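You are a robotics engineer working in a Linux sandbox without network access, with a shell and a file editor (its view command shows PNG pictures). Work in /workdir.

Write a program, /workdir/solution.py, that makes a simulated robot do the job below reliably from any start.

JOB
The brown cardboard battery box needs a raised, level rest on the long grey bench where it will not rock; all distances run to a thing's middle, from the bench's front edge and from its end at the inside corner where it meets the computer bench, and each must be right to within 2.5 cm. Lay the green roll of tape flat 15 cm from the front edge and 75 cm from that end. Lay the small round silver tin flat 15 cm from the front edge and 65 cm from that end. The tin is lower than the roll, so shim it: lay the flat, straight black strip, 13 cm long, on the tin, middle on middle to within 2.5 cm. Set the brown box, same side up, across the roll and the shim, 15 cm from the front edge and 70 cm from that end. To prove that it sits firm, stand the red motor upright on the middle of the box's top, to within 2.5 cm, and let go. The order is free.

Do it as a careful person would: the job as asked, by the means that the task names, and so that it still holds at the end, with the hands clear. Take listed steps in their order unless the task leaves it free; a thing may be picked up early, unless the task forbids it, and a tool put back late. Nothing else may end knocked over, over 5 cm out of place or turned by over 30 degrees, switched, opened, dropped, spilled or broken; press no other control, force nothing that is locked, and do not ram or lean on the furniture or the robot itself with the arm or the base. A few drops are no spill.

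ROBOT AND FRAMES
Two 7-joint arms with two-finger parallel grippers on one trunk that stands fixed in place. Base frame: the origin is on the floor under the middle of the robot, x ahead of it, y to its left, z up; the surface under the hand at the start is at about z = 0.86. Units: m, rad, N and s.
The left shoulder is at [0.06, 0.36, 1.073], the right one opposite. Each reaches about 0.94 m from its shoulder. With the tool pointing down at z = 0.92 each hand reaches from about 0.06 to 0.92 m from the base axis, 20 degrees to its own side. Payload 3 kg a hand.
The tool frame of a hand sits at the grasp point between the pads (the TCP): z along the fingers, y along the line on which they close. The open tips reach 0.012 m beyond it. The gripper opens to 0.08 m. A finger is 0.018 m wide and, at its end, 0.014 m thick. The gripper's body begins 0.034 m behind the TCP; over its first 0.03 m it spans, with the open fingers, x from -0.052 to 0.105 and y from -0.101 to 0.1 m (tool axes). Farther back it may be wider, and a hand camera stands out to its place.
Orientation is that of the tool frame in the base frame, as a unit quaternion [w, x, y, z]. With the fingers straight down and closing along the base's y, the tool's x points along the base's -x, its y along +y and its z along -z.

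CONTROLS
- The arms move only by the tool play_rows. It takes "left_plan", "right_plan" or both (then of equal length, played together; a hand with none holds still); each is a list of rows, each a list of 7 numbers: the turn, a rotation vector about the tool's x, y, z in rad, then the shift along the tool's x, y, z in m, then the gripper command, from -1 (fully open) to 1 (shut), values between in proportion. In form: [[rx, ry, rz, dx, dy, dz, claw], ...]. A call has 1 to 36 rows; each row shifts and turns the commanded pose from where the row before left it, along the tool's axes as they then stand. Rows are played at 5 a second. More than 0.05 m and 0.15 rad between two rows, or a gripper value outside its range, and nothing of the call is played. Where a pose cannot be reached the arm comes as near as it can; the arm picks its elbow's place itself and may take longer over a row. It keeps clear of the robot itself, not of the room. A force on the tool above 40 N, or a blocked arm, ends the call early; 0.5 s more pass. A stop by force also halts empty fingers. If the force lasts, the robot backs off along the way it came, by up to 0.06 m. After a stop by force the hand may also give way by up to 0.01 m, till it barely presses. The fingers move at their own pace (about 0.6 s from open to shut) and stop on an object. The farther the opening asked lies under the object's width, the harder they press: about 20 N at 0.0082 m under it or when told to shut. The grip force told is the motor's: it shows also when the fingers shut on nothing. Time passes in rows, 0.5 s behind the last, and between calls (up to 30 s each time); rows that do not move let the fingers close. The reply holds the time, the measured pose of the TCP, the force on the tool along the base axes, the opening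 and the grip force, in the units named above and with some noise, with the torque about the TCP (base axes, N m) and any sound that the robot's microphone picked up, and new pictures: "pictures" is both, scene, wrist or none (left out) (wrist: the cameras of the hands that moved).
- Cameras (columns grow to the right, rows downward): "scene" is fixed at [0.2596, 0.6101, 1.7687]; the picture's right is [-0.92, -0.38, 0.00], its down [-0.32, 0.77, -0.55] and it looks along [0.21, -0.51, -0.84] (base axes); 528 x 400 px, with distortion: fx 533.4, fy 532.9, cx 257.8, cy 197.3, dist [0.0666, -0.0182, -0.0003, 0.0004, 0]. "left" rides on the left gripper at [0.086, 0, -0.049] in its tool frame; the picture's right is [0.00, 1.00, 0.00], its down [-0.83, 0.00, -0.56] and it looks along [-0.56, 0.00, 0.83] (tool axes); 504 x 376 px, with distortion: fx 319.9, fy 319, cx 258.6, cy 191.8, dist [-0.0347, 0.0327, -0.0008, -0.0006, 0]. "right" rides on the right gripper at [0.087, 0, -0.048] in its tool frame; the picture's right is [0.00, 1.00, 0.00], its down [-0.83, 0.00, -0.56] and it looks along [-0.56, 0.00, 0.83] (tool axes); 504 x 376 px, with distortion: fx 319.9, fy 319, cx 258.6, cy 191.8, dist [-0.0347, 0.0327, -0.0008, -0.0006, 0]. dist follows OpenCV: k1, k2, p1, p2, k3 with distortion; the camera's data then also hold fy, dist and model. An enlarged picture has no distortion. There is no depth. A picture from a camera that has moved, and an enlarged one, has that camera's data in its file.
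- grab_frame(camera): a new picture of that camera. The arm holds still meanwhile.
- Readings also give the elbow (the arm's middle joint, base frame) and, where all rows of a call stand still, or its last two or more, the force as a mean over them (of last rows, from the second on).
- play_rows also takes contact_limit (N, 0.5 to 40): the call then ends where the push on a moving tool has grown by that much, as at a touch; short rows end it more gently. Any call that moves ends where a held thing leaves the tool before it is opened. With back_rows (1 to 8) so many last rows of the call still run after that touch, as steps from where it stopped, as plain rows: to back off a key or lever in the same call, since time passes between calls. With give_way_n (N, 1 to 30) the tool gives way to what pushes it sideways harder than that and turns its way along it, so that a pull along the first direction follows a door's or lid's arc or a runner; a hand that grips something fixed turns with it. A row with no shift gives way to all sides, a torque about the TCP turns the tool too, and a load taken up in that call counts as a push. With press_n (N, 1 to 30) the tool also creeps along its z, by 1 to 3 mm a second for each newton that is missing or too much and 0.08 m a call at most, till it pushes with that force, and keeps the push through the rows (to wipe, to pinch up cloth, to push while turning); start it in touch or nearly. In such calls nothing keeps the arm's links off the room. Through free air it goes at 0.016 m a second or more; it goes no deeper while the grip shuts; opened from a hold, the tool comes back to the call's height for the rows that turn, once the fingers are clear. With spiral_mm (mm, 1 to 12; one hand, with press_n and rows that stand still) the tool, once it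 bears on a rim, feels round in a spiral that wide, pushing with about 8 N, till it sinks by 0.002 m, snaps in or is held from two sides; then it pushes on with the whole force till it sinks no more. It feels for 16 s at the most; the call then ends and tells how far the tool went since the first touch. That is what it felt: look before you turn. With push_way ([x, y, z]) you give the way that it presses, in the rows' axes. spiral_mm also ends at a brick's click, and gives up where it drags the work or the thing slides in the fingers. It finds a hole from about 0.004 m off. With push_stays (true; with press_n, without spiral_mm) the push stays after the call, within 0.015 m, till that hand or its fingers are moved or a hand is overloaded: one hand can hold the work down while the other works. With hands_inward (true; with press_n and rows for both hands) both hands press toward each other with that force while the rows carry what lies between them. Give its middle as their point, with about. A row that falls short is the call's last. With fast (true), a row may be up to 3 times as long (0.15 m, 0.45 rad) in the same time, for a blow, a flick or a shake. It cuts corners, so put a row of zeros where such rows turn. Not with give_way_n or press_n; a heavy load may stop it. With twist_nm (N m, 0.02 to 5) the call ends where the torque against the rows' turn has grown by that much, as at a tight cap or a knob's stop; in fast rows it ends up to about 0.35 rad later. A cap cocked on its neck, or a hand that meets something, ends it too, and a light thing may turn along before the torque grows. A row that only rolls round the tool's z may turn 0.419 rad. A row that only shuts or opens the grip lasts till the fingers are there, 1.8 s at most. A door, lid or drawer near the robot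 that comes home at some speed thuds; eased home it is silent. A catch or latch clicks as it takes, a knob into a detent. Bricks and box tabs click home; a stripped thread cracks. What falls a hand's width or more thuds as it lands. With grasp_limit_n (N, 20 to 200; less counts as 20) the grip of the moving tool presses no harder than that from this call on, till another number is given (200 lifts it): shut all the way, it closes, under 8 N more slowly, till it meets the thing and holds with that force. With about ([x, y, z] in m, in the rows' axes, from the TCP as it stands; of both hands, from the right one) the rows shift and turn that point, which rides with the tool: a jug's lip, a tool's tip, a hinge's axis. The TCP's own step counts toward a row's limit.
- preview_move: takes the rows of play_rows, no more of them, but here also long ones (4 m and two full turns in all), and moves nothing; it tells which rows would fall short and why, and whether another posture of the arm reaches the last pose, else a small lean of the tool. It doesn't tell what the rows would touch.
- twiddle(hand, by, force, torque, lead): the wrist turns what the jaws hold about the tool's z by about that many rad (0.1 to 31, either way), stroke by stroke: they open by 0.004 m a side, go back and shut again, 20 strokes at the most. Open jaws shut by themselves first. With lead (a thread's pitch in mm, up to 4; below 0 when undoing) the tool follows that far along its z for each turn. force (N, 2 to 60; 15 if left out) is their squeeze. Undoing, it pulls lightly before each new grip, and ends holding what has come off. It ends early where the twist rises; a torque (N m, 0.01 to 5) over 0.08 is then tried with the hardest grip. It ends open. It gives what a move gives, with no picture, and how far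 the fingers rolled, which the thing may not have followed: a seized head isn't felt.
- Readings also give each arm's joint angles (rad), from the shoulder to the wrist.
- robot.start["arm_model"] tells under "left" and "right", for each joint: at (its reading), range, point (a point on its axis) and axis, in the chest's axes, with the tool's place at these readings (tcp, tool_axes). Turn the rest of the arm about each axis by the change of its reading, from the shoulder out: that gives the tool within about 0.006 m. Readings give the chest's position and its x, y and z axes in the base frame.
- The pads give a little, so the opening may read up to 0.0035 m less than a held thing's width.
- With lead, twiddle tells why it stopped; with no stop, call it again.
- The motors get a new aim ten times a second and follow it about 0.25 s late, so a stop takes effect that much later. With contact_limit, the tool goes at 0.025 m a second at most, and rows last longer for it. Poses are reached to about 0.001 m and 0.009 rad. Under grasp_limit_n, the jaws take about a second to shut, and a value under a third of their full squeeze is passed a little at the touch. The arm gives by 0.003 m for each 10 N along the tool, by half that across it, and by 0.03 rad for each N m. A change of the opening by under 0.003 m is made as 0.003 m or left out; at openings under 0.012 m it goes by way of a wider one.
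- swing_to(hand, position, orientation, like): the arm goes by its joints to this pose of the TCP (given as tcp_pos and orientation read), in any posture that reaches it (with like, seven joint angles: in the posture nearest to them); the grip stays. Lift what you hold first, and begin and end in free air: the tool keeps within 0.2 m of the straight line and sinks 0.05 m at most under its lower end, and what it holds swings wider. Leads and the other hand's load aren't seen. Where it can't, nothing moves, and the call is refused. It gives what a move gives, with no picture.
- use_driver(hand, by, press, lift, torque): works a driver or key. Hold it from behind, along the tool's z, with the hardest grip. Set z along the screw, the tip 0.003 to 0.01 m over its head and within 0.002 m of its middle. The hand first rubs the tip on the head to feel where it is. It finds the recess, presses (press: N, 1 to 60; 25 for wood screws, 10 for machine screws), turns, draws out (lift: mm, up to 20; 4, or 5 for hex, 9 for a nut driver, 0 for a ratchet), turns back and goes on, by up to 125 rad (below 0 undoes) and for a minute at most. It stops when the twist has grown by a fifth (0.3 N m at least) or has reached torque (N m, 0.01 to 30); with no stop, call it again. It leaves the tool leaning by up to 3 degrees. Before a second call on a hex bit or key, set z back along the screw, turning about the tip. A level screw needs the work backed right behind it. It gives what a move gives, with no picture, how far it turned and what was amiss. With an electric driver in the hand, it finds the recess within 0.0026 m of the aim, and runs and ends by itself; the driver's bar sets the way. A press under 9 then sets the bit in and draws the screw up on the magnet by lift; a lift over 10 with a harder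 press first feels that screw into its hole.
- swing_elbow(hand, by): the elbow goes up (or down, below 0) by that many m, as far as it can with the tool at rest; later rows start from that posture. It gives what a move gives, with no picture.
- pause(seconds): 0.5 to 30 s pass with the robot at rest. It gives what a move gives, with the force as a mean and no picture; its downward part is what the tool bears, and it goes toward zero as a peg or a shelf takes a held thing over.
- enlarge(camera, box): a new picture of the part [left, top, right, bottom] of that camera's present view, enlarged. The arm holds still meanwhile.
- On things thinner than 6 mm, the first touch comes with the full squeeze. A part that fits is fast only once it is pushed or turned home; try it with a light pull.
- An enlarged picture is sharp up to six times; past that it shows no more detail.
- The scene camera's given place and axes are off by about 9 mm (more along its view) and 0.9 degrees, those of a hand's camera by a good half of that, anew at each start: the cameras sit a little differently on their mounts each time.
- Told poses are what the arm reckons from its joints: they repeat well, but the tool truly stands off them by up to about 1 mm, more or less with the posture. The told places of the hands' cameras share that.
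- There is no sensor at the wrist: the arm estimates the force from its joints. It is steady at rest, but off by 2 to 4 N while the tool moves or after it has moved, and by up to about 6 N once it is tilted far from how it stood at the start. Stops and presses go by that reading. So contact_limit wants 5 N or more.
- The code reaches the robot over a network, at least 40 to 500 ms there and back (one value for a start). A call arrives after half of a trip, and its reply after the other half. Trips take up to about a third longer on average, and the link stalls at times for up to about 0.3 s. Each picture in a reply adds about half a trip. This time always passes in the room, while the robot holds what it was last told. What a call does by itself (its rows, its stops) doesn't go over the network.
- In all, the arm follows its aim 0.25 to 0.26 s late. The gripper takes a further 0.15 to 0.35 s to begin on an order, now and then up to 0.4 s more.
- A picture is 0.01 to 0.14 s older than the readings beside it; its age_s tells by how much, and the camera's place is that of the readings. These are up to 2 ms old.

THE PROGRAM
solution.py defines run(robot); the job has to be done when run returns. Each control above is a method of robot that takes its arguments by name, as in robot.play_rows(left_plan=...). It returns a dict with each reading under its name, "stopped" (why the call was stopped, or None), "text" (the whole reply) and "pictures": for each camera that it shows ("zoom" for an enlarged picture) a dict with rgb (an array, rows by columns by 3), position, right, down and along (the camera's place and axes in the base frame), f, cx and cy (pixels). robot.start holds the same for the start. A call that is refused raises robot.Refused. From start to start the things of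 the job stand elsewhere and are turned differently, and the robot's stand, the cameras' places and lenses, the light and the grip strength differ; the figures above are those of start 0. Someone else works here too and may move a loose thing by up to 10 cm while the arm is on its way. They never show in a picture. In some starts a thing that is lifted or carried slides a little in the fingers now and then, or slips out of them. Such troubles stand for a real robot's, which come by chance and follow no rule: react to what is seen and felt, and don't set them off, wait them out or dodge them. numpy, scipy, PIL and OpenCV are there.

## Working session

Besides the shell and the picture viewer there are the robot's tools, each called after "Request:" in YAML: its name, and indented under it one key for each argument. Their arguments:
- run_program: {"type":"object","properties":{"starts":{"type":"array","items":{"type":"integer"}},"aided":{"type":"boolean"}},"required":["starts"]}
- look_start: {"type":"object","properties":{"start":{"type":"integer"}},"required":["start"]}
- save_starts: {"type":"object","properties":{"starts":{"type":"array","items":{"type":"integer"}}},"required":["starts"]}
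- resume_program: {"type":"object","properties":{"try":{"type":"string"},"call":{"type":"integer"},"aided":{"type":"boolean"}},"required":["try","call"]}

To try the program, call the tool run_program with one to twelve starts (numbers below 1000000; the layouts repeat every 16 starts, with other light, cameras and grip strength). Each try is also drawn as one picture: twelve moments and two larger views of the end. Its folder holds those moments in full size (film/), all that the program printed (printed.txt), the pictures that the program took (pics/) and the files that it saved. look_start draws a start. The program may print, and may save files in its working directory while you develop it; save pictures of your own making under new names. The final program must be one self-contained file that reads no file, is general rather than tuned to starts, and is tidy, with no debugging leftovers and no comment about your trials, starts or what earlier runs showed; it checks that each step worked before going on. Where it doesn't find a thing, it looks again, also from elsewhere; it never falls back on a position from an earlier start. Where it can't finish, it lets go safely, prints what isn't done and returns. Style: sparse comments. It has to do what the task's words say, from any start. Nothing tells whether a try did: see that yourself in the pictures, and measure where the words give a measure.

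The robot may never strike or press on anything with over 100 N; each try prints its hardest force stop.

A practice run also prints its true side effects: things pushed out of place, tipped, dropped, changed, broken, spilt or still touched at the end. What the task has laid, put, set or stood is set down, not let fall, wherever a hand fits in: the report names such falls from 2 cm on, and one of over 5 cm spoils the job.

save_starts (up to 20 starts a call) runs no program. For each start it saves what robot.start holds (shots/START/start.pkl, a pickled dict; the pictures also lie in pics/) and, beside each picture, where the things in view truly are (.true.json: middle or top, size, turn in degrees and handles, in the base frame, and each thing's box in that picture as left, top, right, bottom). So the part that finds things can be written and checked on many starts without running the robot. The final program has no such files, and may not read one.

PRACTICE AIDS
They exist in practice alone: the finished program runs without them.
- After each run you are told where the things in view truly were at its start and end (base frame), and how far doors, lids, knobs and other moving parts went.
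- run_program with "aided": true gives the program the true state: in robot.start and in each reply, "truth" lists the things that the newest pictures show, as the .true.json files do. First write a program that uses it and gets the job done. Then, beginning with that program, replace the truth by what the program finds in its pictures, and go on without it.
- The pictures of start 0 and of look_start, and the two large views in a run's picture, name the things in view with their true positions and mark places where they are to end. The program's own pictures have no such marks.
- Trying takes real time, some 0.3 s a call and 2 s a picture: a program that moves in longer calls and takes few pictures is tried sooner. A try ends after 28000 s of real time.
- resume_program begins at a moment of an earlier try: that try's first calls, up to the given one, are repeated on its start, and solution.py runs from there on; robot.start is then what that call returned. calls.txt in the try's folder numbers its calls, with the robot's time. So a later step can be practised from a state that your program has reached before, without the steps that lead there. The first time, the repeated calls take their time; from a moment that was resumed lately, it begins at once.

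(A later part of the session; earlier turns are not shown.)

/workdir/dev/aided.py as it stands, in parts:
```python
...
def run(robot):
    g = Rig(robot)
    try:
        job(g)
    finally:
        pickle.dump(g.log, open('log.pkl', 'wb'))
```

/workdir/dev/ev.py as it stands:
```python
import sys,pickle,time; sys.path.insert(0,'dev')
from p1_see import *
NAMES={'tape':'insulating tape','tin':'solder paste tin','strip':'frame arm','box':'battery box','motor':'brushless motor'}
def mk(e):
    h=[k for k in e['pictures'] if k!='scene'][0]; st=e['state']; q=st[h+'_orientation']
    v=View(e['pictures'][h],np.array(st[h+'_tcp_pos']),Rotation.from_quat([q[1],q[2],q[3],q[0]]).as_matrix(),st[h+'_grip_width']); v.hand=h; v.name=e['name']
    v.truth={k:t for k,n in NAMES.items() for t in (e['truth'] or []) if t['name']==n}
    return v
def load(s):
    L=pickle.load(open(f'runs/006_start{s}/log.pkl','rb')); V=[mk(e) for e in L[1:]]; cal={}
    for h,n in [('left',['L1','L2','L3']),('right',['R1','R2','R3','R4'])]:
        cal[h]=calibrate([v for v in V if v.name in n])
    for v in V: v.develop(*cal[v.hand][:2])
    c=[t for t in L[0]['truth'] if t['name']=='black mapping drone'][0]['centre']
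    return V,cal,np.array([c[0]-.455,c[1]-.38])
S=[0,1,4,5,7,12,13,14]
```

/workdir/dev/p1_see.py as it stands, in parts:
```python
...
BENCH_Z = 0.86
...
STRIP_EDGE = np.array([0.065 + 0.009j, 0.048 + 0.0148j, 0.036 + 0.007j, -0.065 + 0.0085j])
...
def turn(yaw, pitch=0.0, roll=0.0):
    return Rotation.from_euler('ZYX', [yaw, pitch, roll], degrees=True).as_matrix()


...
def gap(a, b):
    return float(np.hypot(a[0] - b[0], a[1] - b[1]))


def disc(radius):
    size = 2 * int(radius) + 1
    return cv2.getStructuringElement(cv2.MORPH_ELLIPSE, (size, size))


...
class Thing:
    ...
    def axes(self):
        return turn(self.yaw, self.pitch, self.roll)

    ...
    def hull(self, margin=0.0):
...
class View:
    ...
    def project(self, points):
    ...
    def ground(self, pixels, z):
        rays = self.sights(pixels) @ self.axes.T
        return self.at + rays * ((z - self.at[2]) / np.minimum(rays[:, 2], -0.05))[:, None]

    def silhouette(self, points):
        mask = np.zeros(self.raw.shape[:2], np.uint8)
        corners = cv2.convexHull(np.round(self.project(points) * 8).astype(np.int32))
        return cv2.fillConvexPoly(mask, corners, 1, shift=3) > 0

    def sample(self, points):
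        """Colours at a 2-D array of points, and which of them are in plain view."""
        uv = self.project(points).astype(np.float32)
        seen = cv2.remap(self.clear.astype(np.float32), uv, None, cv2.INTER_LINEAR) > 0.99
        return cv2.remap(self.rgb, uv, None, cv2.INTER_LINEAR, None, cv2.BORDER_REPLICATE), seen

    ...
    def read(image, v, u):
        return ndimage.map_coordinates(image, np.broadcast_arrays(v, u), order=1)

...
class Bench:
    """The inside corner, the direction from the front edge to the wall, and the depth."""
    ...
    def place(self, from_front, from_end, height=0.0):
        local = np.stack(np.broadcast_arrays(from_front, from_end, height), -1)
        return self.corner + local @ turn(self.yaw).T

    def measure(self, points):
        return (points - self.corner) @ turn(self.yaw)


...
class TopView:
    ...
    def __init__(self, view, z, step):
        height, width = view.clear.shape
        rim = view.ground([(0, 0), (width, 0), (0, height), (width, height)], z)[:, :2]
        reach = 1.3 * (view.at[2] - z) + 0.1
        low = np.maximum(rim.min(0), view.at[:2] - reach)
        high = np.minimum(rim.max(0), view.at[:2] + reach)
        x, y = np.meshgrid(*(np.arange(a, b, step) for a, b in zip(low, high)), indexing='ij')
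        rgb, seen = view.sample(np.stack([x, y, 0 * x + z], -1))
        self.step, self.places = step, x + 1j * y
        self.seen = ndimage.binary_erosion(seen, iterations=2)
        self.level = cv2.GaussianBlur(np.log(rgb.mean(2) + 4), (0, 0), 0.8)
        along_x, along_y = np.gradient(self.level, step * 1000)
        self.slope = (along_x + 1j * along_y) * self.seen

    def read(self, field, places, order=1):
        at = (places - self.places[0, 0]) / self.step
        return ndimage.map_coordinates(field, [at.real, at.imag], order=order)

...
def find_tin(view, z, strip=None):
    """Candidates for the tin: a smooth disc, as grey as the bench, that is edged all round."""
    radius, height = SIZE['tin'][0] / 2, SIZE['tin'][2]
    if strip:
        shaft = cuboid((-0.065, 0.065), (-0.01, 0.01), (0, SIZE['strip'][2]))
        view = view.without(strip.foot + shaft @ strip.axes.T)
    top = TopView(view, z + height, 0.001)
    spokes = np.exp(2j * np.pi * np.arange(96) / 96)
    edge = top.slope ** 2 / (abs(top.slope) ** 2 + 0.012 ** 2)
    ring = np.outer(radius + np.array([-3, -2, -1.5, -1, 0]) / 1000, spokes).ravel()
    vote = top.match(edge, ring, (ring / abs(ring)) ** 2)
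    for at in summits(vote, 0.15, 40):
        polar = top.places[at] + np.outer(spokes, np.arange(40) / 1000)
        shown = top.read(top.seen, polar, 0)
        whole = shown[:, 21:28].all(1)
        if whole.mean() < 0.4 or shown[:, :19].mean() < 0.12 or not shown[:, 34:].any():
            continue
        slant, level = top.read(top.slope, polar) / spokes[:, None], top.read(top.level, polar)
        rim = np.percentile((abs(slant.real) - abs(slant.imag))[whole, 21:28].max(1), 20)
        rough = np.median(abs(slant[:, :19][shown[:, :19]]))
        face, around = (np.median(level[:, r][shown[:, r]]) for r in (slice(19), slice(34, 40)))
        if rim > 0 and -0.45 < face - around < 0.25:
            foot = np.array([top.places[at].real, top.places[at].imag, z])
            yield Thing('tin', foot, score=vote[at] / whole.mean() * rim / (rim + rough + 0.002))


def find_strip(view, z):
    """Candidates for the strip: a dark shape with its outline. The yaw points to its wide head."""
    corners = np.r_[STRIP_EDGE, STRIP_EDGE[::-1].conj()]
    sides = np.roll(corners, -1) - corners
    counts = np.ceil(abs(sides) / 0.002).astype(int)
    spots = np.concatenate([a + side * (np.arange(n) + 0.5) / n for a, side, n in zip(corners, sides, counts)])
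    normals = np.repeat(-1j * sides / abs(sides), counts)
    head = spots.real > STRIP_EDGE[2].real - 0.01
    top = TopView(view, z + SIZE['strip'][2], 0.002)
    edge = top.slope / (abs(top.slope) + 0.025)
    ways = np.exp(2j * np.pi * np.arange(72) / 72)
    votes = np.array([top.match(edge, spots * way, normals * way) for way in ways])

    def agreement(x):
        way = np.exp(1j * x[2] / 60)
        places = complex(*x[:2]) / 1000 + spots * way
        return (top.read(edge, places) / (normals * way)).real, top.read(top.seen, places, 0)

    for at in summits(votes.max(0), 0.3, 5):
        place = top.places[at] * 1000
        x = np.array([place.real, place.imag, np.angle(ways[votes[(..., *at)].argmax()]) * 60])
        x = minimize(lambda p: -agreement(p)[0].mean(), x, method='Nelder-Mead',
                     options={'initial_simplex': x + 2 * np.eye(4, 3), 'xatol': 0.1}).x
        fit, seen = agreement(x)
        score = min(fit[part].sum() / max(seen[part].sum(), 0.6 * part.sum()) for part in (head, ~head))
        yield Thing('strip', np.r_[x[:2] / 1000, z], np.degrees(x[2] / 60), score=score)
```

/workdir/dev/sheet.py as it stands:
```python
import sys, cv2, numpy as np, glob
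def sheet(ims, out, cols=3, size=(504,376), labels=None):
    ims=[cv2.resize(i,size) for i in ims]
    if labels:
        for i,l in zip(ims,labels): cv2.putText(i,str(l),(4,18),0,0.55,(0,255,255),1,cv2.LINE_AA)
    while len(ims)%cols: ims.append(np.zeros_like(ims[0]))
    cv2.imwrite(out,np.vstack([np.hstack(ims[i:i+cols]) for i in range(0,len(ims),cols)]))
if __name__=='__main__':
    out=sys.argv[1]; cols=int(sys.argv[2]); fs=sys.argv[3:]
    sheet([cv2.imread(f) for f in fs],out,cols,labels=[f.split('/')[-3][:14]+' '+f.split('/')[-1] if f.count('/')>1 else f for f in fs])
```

View /workdir/v.png

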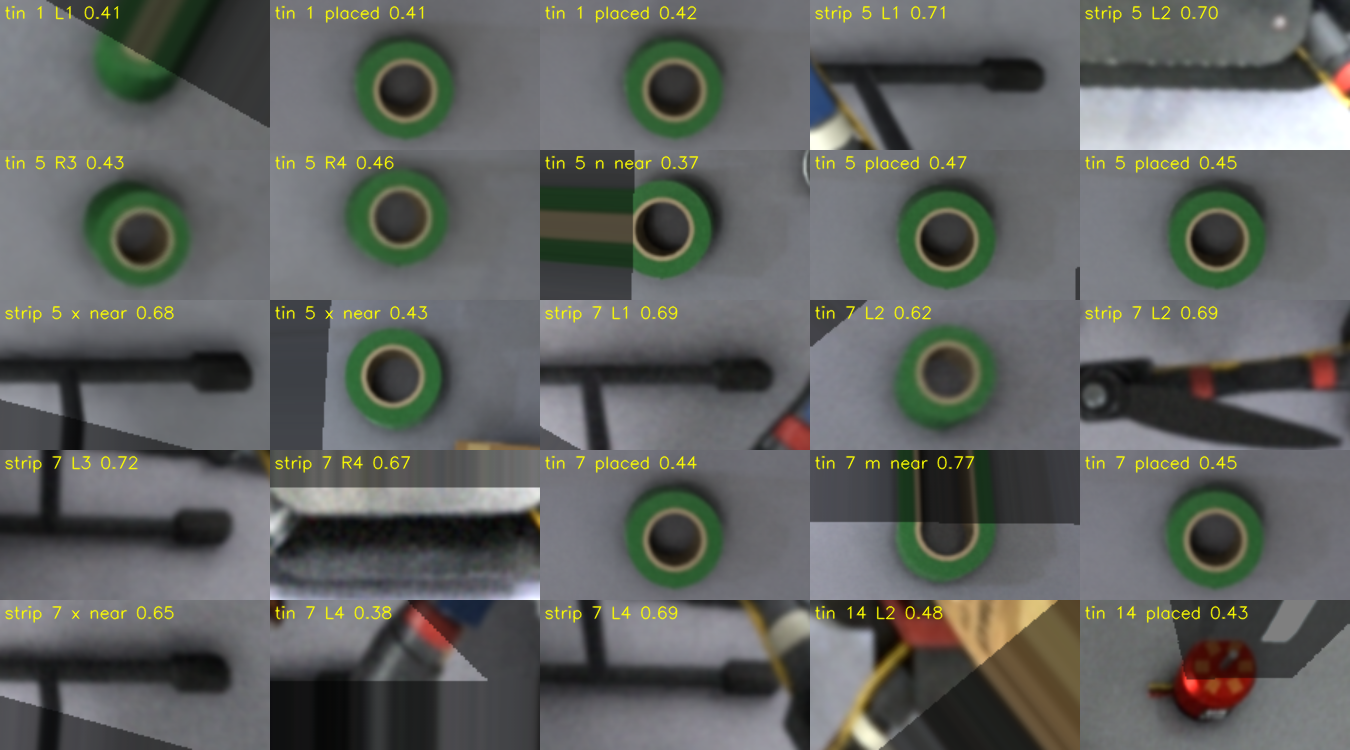

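```bash
cd /workdir && python - <<'EOF'
s=open('dev/p1_see.py').read()
s=s.replace("""        along_x, along_y = np.gradient""","""        self.tinted = np.ptp(rgb, axis=2) > 0.25 * (rgb.max(2) + 12)
        along_x, along_y = np.gradient""")
s=s.replace("""        if whole.mean() < 0.4 or shown[:, :19].mean() < 0.12 or not shown[:, 34:].any():
            continue
""","""        if whole.mean() < 0.4 or not shown[:, :20].any() or not shown[:, 34:].any():
            continue
        if top.read(top.tinted, polar[:, :26], 0)[shown[:, :26]].mean() > 0.1:
            continue
""").replace("slant[:, :19][shown[:, :19]]","slant[:, :20][shown[:, :20]]").replace("(slice(19), slice(34, 40))","(slice(20), slice(34, 40))")
s=s.replace("""score=vote[at] / whole.mean() * rim / (rim + rough + 0.002))""","""score=vote[at] * rim / (rim + rough + 0.002) * (1.8 if strip else 1))""")
s=s.replace("""    head = spots.real > STRIP_EDGE[2].real - 0.01
""","""    head, tail = spots.real > STRIP_EDGE[2].real - 0.01, normals.real < -0.9
""")
s=s.replace("""        yield Thing('strip', np.r_[x[:2] / 1000, z]""","""        score *= min(1, 0.6 + 0.6 * np.where(seen, fit, 0.3)[tail].mean())
        yield Thing('strip', np.r_[x[:2] / 1000, z]""")
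open('dev/p1_see.py','w').write(s)
EOF
cat > t3.py <<'EOF'
import sys,re,subprocess,collections,numpy as np
out=subprocess.run(['python','t.py',sys.argv[1]],capture_output=True,text=True); print(out.stderr[-500:])
d=collections.defaultdict(list); F=[]
for line in out.stdout.splitlines()[:-1]:
    s=line.split()[0]
    for m in re.finditer(r'(\w+(?:\.\w+)?):((?:[\d.]+\([^)]*\))|MISS)?( F[\d.]+)?',line):
        if m[2]: d[m[1]].append(m[2])
        if m[3]: F.append((float(m[3][2:]),s,m[1]))
for k,v in d.items():
    if any(x!='MISS' for x in v): print(k,' '.join(v))
print(sorted(F)[::-1][:10])
EOF
python t3.py strip; python t3.py tin
```

```text
L2 0.52(-1,5 -0°) 0.44(1,-2 -0°) 0.82(1,-0 -0°) 0.37(-2,-2 1°) 0.82(-0,0 -0°) 0.42(1,-1 -0°)
L3 0.81(-1,6 -1°) 0.80(2,1 -0°) MISS 0.80(0,1 -0°) MISS
R3 0.64(1,-5 0°) 0.80(1,-1 0°) 0.61(2,-4 0°) 0.84(-4,-4 1°) 0.82(1,0 -0°) 0.80(0,-1 0°) 0.81(-1,-2 0°) 0.82(1,0 0°)
R4 0.84(1,-2 -0°) 0.81(1,-1 -0°) 0.80(2,-2 0°) 0.84(-3,0 1°) 0.82(0,0 -0°) 0.81(0,-0 0°) 0.82(-0,-0 0°) 0.83(1,0 0°)
tap.pl 0.84(0,-2 -0°) 0.83(1,-1 -0°) 0.81(1,-1 0°) 0.85(-4,-1 1°) 0.85(-0,-0 -0°) 0.82(1,-0 0°) 0.83(-0,-1 0°) 0.84(-0,-1 0°)
tin.pl 0.23(-1,-3 0°) 0.21(1,-3 -1°) 0.12(2,-3 -2°) 0.22(-5,-3 0°) 0.06(-1,-2 -0°) 0.23(1,-3 -1°) 0.25(0,-3 -1°) 0.23(-0,-2 0°)
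str.ne 0.83(1,-1 0°) 0.82(1,-0 0°) 0.81(1,-1 -0°) 0.85(1,0 1°) 0.84(-0,-1 0°) 0.81(1,-0 -0°) 0.83(-0,0 0°) 0.82(2,0 -0°)
str.ho 0.81(1,-1 0°) 0.62(1,-2 -0°) 0.53(2,-2 -3°) 0.73(1,0 1°) 0.64(0,-2 -1°) 0.68(1,-1 -1°) 0.58(1,-3 -1°) 0.66(2,-2 0°)
str.pl 0.76(1,-1 -1°) 0.75(2,-0 1°) 0.72(1,-1 -0°) 0.78(-1,-2 1°) 0.77(0,1 -0°) 0.68(1,-0 0°) 0.75(0,0 0°) 0.75(1,-1 -0°)
R5 0.51(0,-5 -2°) 0.66(1,-3 -1°) 0.67(1,-4 -0°) 0.69(-5,-1 -1°) 0.70(-1,-2 -1°) 0.56(0,-4 2°)
R6 0.56(2,-5 -0°) 0.52(2,-2 -1°) 0.54(1,-2 -0°) 0.56(2,-2 1°) 0.55(0,-1 -1°) 0.56(1,-1 -1°) 0.51(-1,-1 -2°) 0.52(2,-2 -0°)
box.ne 0.48(7,2 -1°)
[(0.71, '7', 'L3'), (0.69, '13', 'L4'), (0.68, '4', 'L3'), (0.68, '13', 'L3'), (0.68, '12', 'L3'), (0.67, '14', 'L3'), (0.63, '4', 'L4'), (0.62, '0', 'L3'), (0.61, '4', 'L1'), (0.61, '12', 'L1')]

L2 0.48(-9,2) 0.55(-2,2) 0.53(-5,2)
R3 0.65(-3,-4) 0.53(-4,-0) 0.58(-3,-3) 0.60(-5,3) 0.55(0,3) 0.45(-4,-3) 0.57(-4,-2) 0.26(-9,4)
R4 0.51(-2,-2) 0.54(-4,-0) 0.46(-3,-0) 0.65(1,1) 0.58(-0,-4) 0.60(-4,1) 0.60(-3,1) 0.47(3,4)
tap.ne 0.53(-1,2) 0.61(-1,1) 0.50(2,1) 0.71(2,-4) 0.65(0,-4) 0.60(-1,-3) 0.54(1,2) 0.59(-1,2) 0.51(0,-1) 0.42(1,-1) 0.40(0,0)
tap.pl 0.51(-4,-1) 0.56(-2,-1) 0.43(-0,-3) 0.64(-3,3) 0.50(-1,-4) 0.53(-2,-1) 0.56(-3,-2) 0.51(-1,-1)
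tin.ne 0.60(-0,-3) 0.75(-1,-2) 0.65(-2,-1) 0.65(1,-2) 0.72(-1,1) 0.72(0,1) 0.68(0,2) 0.62(1,-1) 0.59(-0,1) 0.63(-0,-2)
tin.ho 0.68(1,-1) 0.70(-0,1) 0.56(2,-1) 0.62(0,-1) 0.44(2,-2) 0.37(2,-0) 0.31(-1,-2) 0.60(-0,-2) 0.53(-0,0) 0.57(-1,-1)
tin.pl 0.67(-3,-1) 0.66(-0,-1) 0.65(0,-1) 0.76(-0,0) 0.69(-1,3) 0.71(-1,-1) 0.63(-3,-1) 0.63(-1,-2)
str.pl 0.50(-2,-1) 0.49(0,-8) 0.38(0,8) 0.61(-2,-1) 0.49(1,-8) 0.37(-1,-2) 0.46(-1,-8) 0.42(1,-8)
R5 0.39(-1,0) 0.36(-1,-12) MISS 0.72(-4,3) 0.57(1,2) 0.36(-3,-9)
R6 0.18(-1,-14) 0.11(-1,-16) 0.16(-4,-13) 0.18(-2,-15) 0.18(-3,-14) MISS 0.09(-4,-16) MISS
L1 0.26(-1,16)
L3 0.27(3,17)
box.ne 0.73(-1,-2)
tap.ho 0.37(-3,2) 0.52(-0,1)
[(0.49, '13', 'box.ho'), (0.43, '1', 'box.ho'), (0.34, '7', 'L4'), (0.33, '12', 'box.ho'), (0.31, '13', 'L4'), (0.3, '7', 'box.ho'), (0.29, '5', 'L4'), (0.29, '1', 'L4'), (0.28, '5', 'box.ne'), (0.27, '5', 'box.ne')]
```

```bash
cd /workdir && cat > t2.py <<'EOF'
import sys; sys.path.insert(0,'dev')
from ev import *
from sheet import sheet
D=pickle.load(open('/tmp/D.pkl','rb'))
ims=[];lab=[]
def crop(v,c,yaw,z):
    x,y=np.meshgrid(np.arange(-0.09,0.09,0.001),np.arange(-0.05,0.05,0.001))
    rgb,seen=v.sample(np.array([c[0],c[1],z])+np.stack([x,y,0*x],-1)@turn(yaw).T)
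    im=np.clip(rgb*110/np.median(rgb),0,255).astype(np.uint8)[...,::-1].copy(); im[~seen]//=2
    return im
for s in S:
    o=D[s][2]
    for v in D[s][0]:
        if v.name not in('L1','L3','L4'): continue
        t=v.truth.get('strip')
        C=sorted([c for c in find_strip(v,BENCH_Z) if 0.2<c.foot[0]-o[0]<0.68 and not(t and gap(c.foot,t['centre'])<0.03)],key=lambda c:-c.score)
        if C and C[0].score>0.6: ims.append(crop(v,C[0].foot,C[0].yaw,0.87)); lab.append(f'{s} {v.name[-6:]} {C[0].score:.2f}')
sheet(ims,'v.png',5,(270,150),lab)
EOF
python t2.py
```

```text
(no output)
```

View /workdir/v.png

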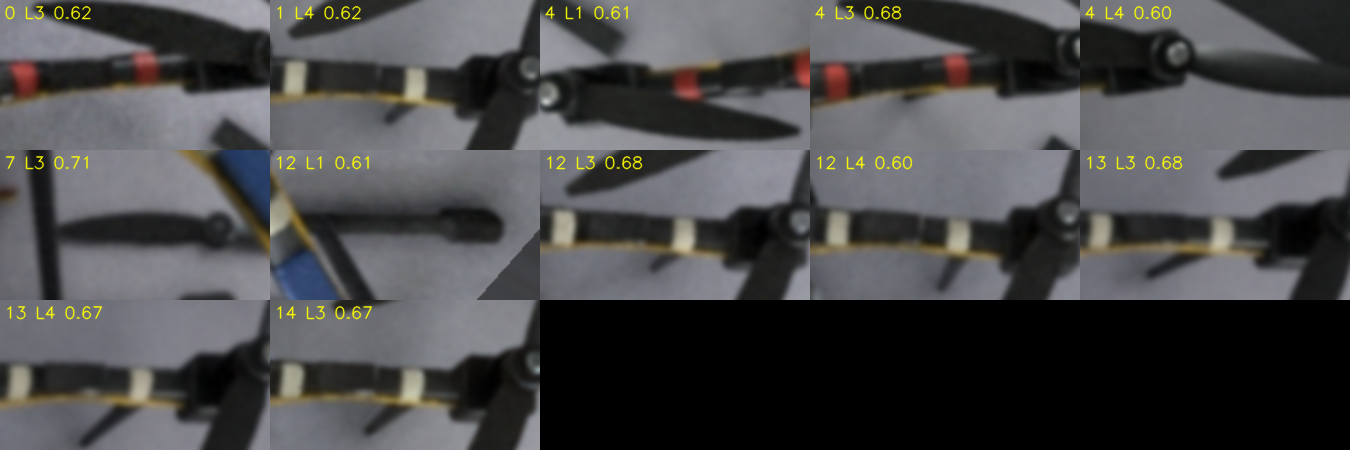

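```bash
cd /workdir && df -h . | tail -1 && python - <<'EOF'
s=open('dev/p1_see.py').read()
s=s.replace("""        yield Thing('strip', np.r_[x[:2] / 1000, z]""","""        nearby = complex(*x[:2]) / 1000 + (spots + 0.012 * normals) * np.exp(1j * x[2] / 60)
        score *= 1 - (abs(top.read(edge, nearby)) ** 2).mean()
        yield Thing('strip', np.r_[x[:2] / 1000, z]""")
open('dev/p1_see.py','w').write(s)
EOF
python t3.py strip | cut -c1-260
cat > dev/p2_plan.py <<'EOF'


# ---------------------------------------------------------------- room for the hand

class Room:
    """What stands on the bench: the cells of space through which no camera saw it bare."""
    CELL = 0.01

    def __init__(self, bench):
        self.bench = bench
        spans = ((0, bench.depth - 0.02), (0, 1.5), (0.012, 0.33))
        self.cells = bench.place(*np.meshgrid(*(np.arange(*s, self.CELL) for s in spans), indexing='ij'))
        self.free = np.zeros(self.cells.shape[:3], bool)
        self.hits = np.zeros(self.cells.shape[:3], int)
        self.wall = bench.place(bench.depth - 0.02, *np.mgrid[0:1.5:0.02, 0:0.5:0.02]).reshape(-1, 3)
        self.solid = np.zeros((0, 3))

    def sort_pixels(self, view):
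        """Masks of the pixels that show bare bench or wall, and of those that show something else."""
        v, u = np.indices(view.clear.shape)
        spots = self.bench.measure(view.ground(np.stack([u, v], -1), BENCH_Z))
        from_front = spots[:, 0].reshape(u.shape)
        top = view.clear & (from_front > 0.01) & (from_front < self.bench.depth - 0.02)
        wall = view.clear & (from_front > self.bench.depth + 0.01)
        level = np.log(view.rgb.mean(2) + 4)
        grey = np.ptp(view.rgb, axis=2) < 0.16 * (view.rgb.max(2) + 12)
        if (top & grey).mean() < 0.1:
            return np.zeros((2, *u.shape), bool)
        u, v = u / u.max(), v / v.max()
        terms = np.stack([u ** 0, u, v, u * u, u * v, v * v], -1)
        first = np.percentile(level[top & grey], 65)
        off = level - first
        for limit in (0.3, 0.25, 0.2):
            plain = top & grey & (abs(off) < limit)
            fit = np.linalg.lstsq(terms[plain][::20], level[plain][::20], rcond=None)[0]
            off = level - np.clip(terms @ fit, first - 0.3, first + 0.3)
        bare = (top & grey & (off > -0.4) & (off < 0.25)) | (wall & (off > 0))
        return bare, cv2.morphologyEx(((top | wall) & ~bare).astype(np.uint8), cv2.MORPH_OPEN, disc(1)) > 0

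    def add(self, view, things):
        bare, other = self.sort_pixels(view)
        for thing in things:
            own = view.silhouette(thing.hull(0.015))
            bare, other = bare & ~own, other & ~own
        pixels = view.project(self.cells.reshape(len(self.cells), -1, 3)).astype(np.float32)
        depth = (self.cells - view.at) @ view.axes[:, 2]
        reach = cv2.distanceTransform((~other).astype(np.uint8), cv2.DIST_L2, 3)
        reach, bare, other = (cv2.remap(image.astype(np.float32), pixels, None, cv2.INTER_NEAREST)
                              .reshape(depth.shape) for image in (reach, bare, other))
        close = reach * depth / view.matrix[0, 0] < 0.6 * self.CELL
        self.free |= (depth > 0.03) & (bare > 0) & ~close
        self.hits += (depth > 0.03) & (bare + other > 0) & close
        for thing in things:
            if thing.name == 'box' and thing.foot[2] > BENCH_Z + 0.05:
                offset = self.cells - thing.foot
                self.free |= (np.hypot(offset[..., 0], offset[..., 1]) < 0.15) & (offset[..., 2] > 0)
        solid = ~self.free & (self.hits >= 2)
        self.solid = self.cells[solid & ~ndimage.binary_erosion(solid)]
EOF
cat > t4.py <<'EOF'
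import sys; sys.path.insert(0,'dev')
from ev import *
from sheet import sheet
exec(open('dev/p2_plan.py').read())
D=pickle.load(open('/tmp/D.pkl','rb'))
ims=[];maps=[]
for s in [0,12,7,14]:
    V,cal,o=D[s]; b=Bench(np.array([.2+o[0],-.83+o[1],.86]),0,.5); room=Room(b)
    T={}
    for v in V[:7]:
        for k,t in v.truth.items(): T[k]=Thing(k,np.r_[t['centre'][:2],t['foot_top_z'][0]],t['yaw'])
    t0=time.time()
    for v in V[:8]:
        room.add(v,T.values())
        if s in (0,14) and v.name in('L1','L3','R1','R4','R3','L2'):
            bare,other=room.sort_pixels(v); im=(255*(v.raw/255)**.7).astype(np.uint8); im[other]=im[other]//2+np.array([120,0,0],np.uint8); im[bare]=im[bare]//2+np.array([0,70,0],np.uint8); ims.append(im[...,::-1].copy())
    print(time.time()-t0,len(room.solid))
    solid=~room.free&(room.hits>=2); H=(solid*(np.arange(solid.shape[2])+1)).max(2)
    m=cv2.applyColorMap((H*7.9).astype(np.uint8),cv2.COLORMAP_TURBO); maps.append(cv2.resize(m,None,fx=5,fy=5,interpolation=0))
sheet(ims,'v.png',4,(375,280))
a=cv2.imread('v.png'); cv2.imwrite('v.png',np.vstack([a,np.hstack(maps[:2]),np.hstack(maps[2:])]))
EOF
python t4.py
```

```text
/dev/vda        252G  2.6G   79G   4% /

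L2 0.48(-1,5 -0°) 0.38(1,-2 -0°) 0.73(1,-0 -0°) 0.27(-2,-2 1°) 0.69(-0,0 -0°) 0.35(1,-1 -0°)
L3 0.72(-1,6 -1°) 0.71(2,1 -0°) MISS 0.67(0,1 -0°) MISS
R3 0.60(1,-5 0°) 0.73(1,-1 0°) 0.55(2,-4 0°) 0.77(-4,-4 1°) 0.76(1,0 -0°) 0.72(0,-1 0°) 0.72(-1,-2 0°) 0.75(1,0 0°)
R4 0.74(1,-2 -0°) 0.71(1,-1 -0°) 0.70(2,-2 0°) 0.77(-3,0 1°) 0.74(0,0 -0°) 0.71(0,-0 0°) 0.71(-0,-0 0°) 0.75(1,0 0°)
tap.pl 0.78(0,-2 -0°) 0.76(1,-1 -0°) 0.74(1,-1 0°) 0.78(-4,-1 1°) 0.79(-0,-0 -0°) 0.72(1,-0 0°) 0.74(-0,-1 0°) 0.76(-0,-1 0°)
tin.pl 0.22(-1,-3 0°) 0.20(1,-3 -1°) 0.12(2,-3 -2°) 0.21(-5,-3 0°) 0.06(-1,-2 -0°) 0.22(1,-3 -1°) 0.24(0,-3 -1°) 0.22(-0,-2 0°)
str.ne 0.77(1,-1 0°) 0.74(1,-0 0°) 0.74(1,-1 -0°) 0.77(1,0 1°) 0.78(-0,-1 0°) 0.72(1,-0 -0°) 0.73(-0,0 0°) 0.75(2,0 -0°)
str.ho 0.74(1,-1 0°) 0.54(1,-2 -0°) 0.48(2,-2 -3°) 0.63(1,0 1°) 0.57(0,-2 -1°) 0.61(1,-1 -1°) 0.51(1,-3 -1°) 0.59(2,-2 0°)
str.pl 0.64(1,-1 -1°) 0.65(2,-0 1°) 0.61(1,-1 -0°) 0.65(-1,-2 1°) 0.64(0,1 -0°) 0.58(1,-0 0°) 0.64(0,0 0°) 0.63(1,-1 -0°)
R5 0.41(0,-5 -2°) 0.53(1,-3 -1°) 0.55(1,-4 -0°) 0.53(-5,-1 -1°) 0.54(-1,-2 -1°) 0.48(0,-4 2°)
R6 0.42(2,-5 -0°) 0.39(2,-2 -1°) 0.42(1,-2 -0°) 0.41(2,-2 1°) 0.40(0,-1 -1°) 0.42(1,-1 -1°) 0.37(-1,-1 -2°) 0.40(2,-2 -0°)
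box.ne 0.41(7,2 -1°)
[(0.58, '7', 'L3'), (0.56, '4', 'L3'), (0.54, '14', 'L3'), (0.54, '13', 'L4'), (0.53, '4', 'L4'), (0.53, '13', 'L3'), (0.51, '5', 'box.ho'), (0.51, '12', 'L3'), (0.51, '0', 'L3'), (0.49, '7', 'L2')]
1.173264980316162 8163
0.6629617214202881 6968
0.6383028030395508 10429
1.0289204120635986 7371
```

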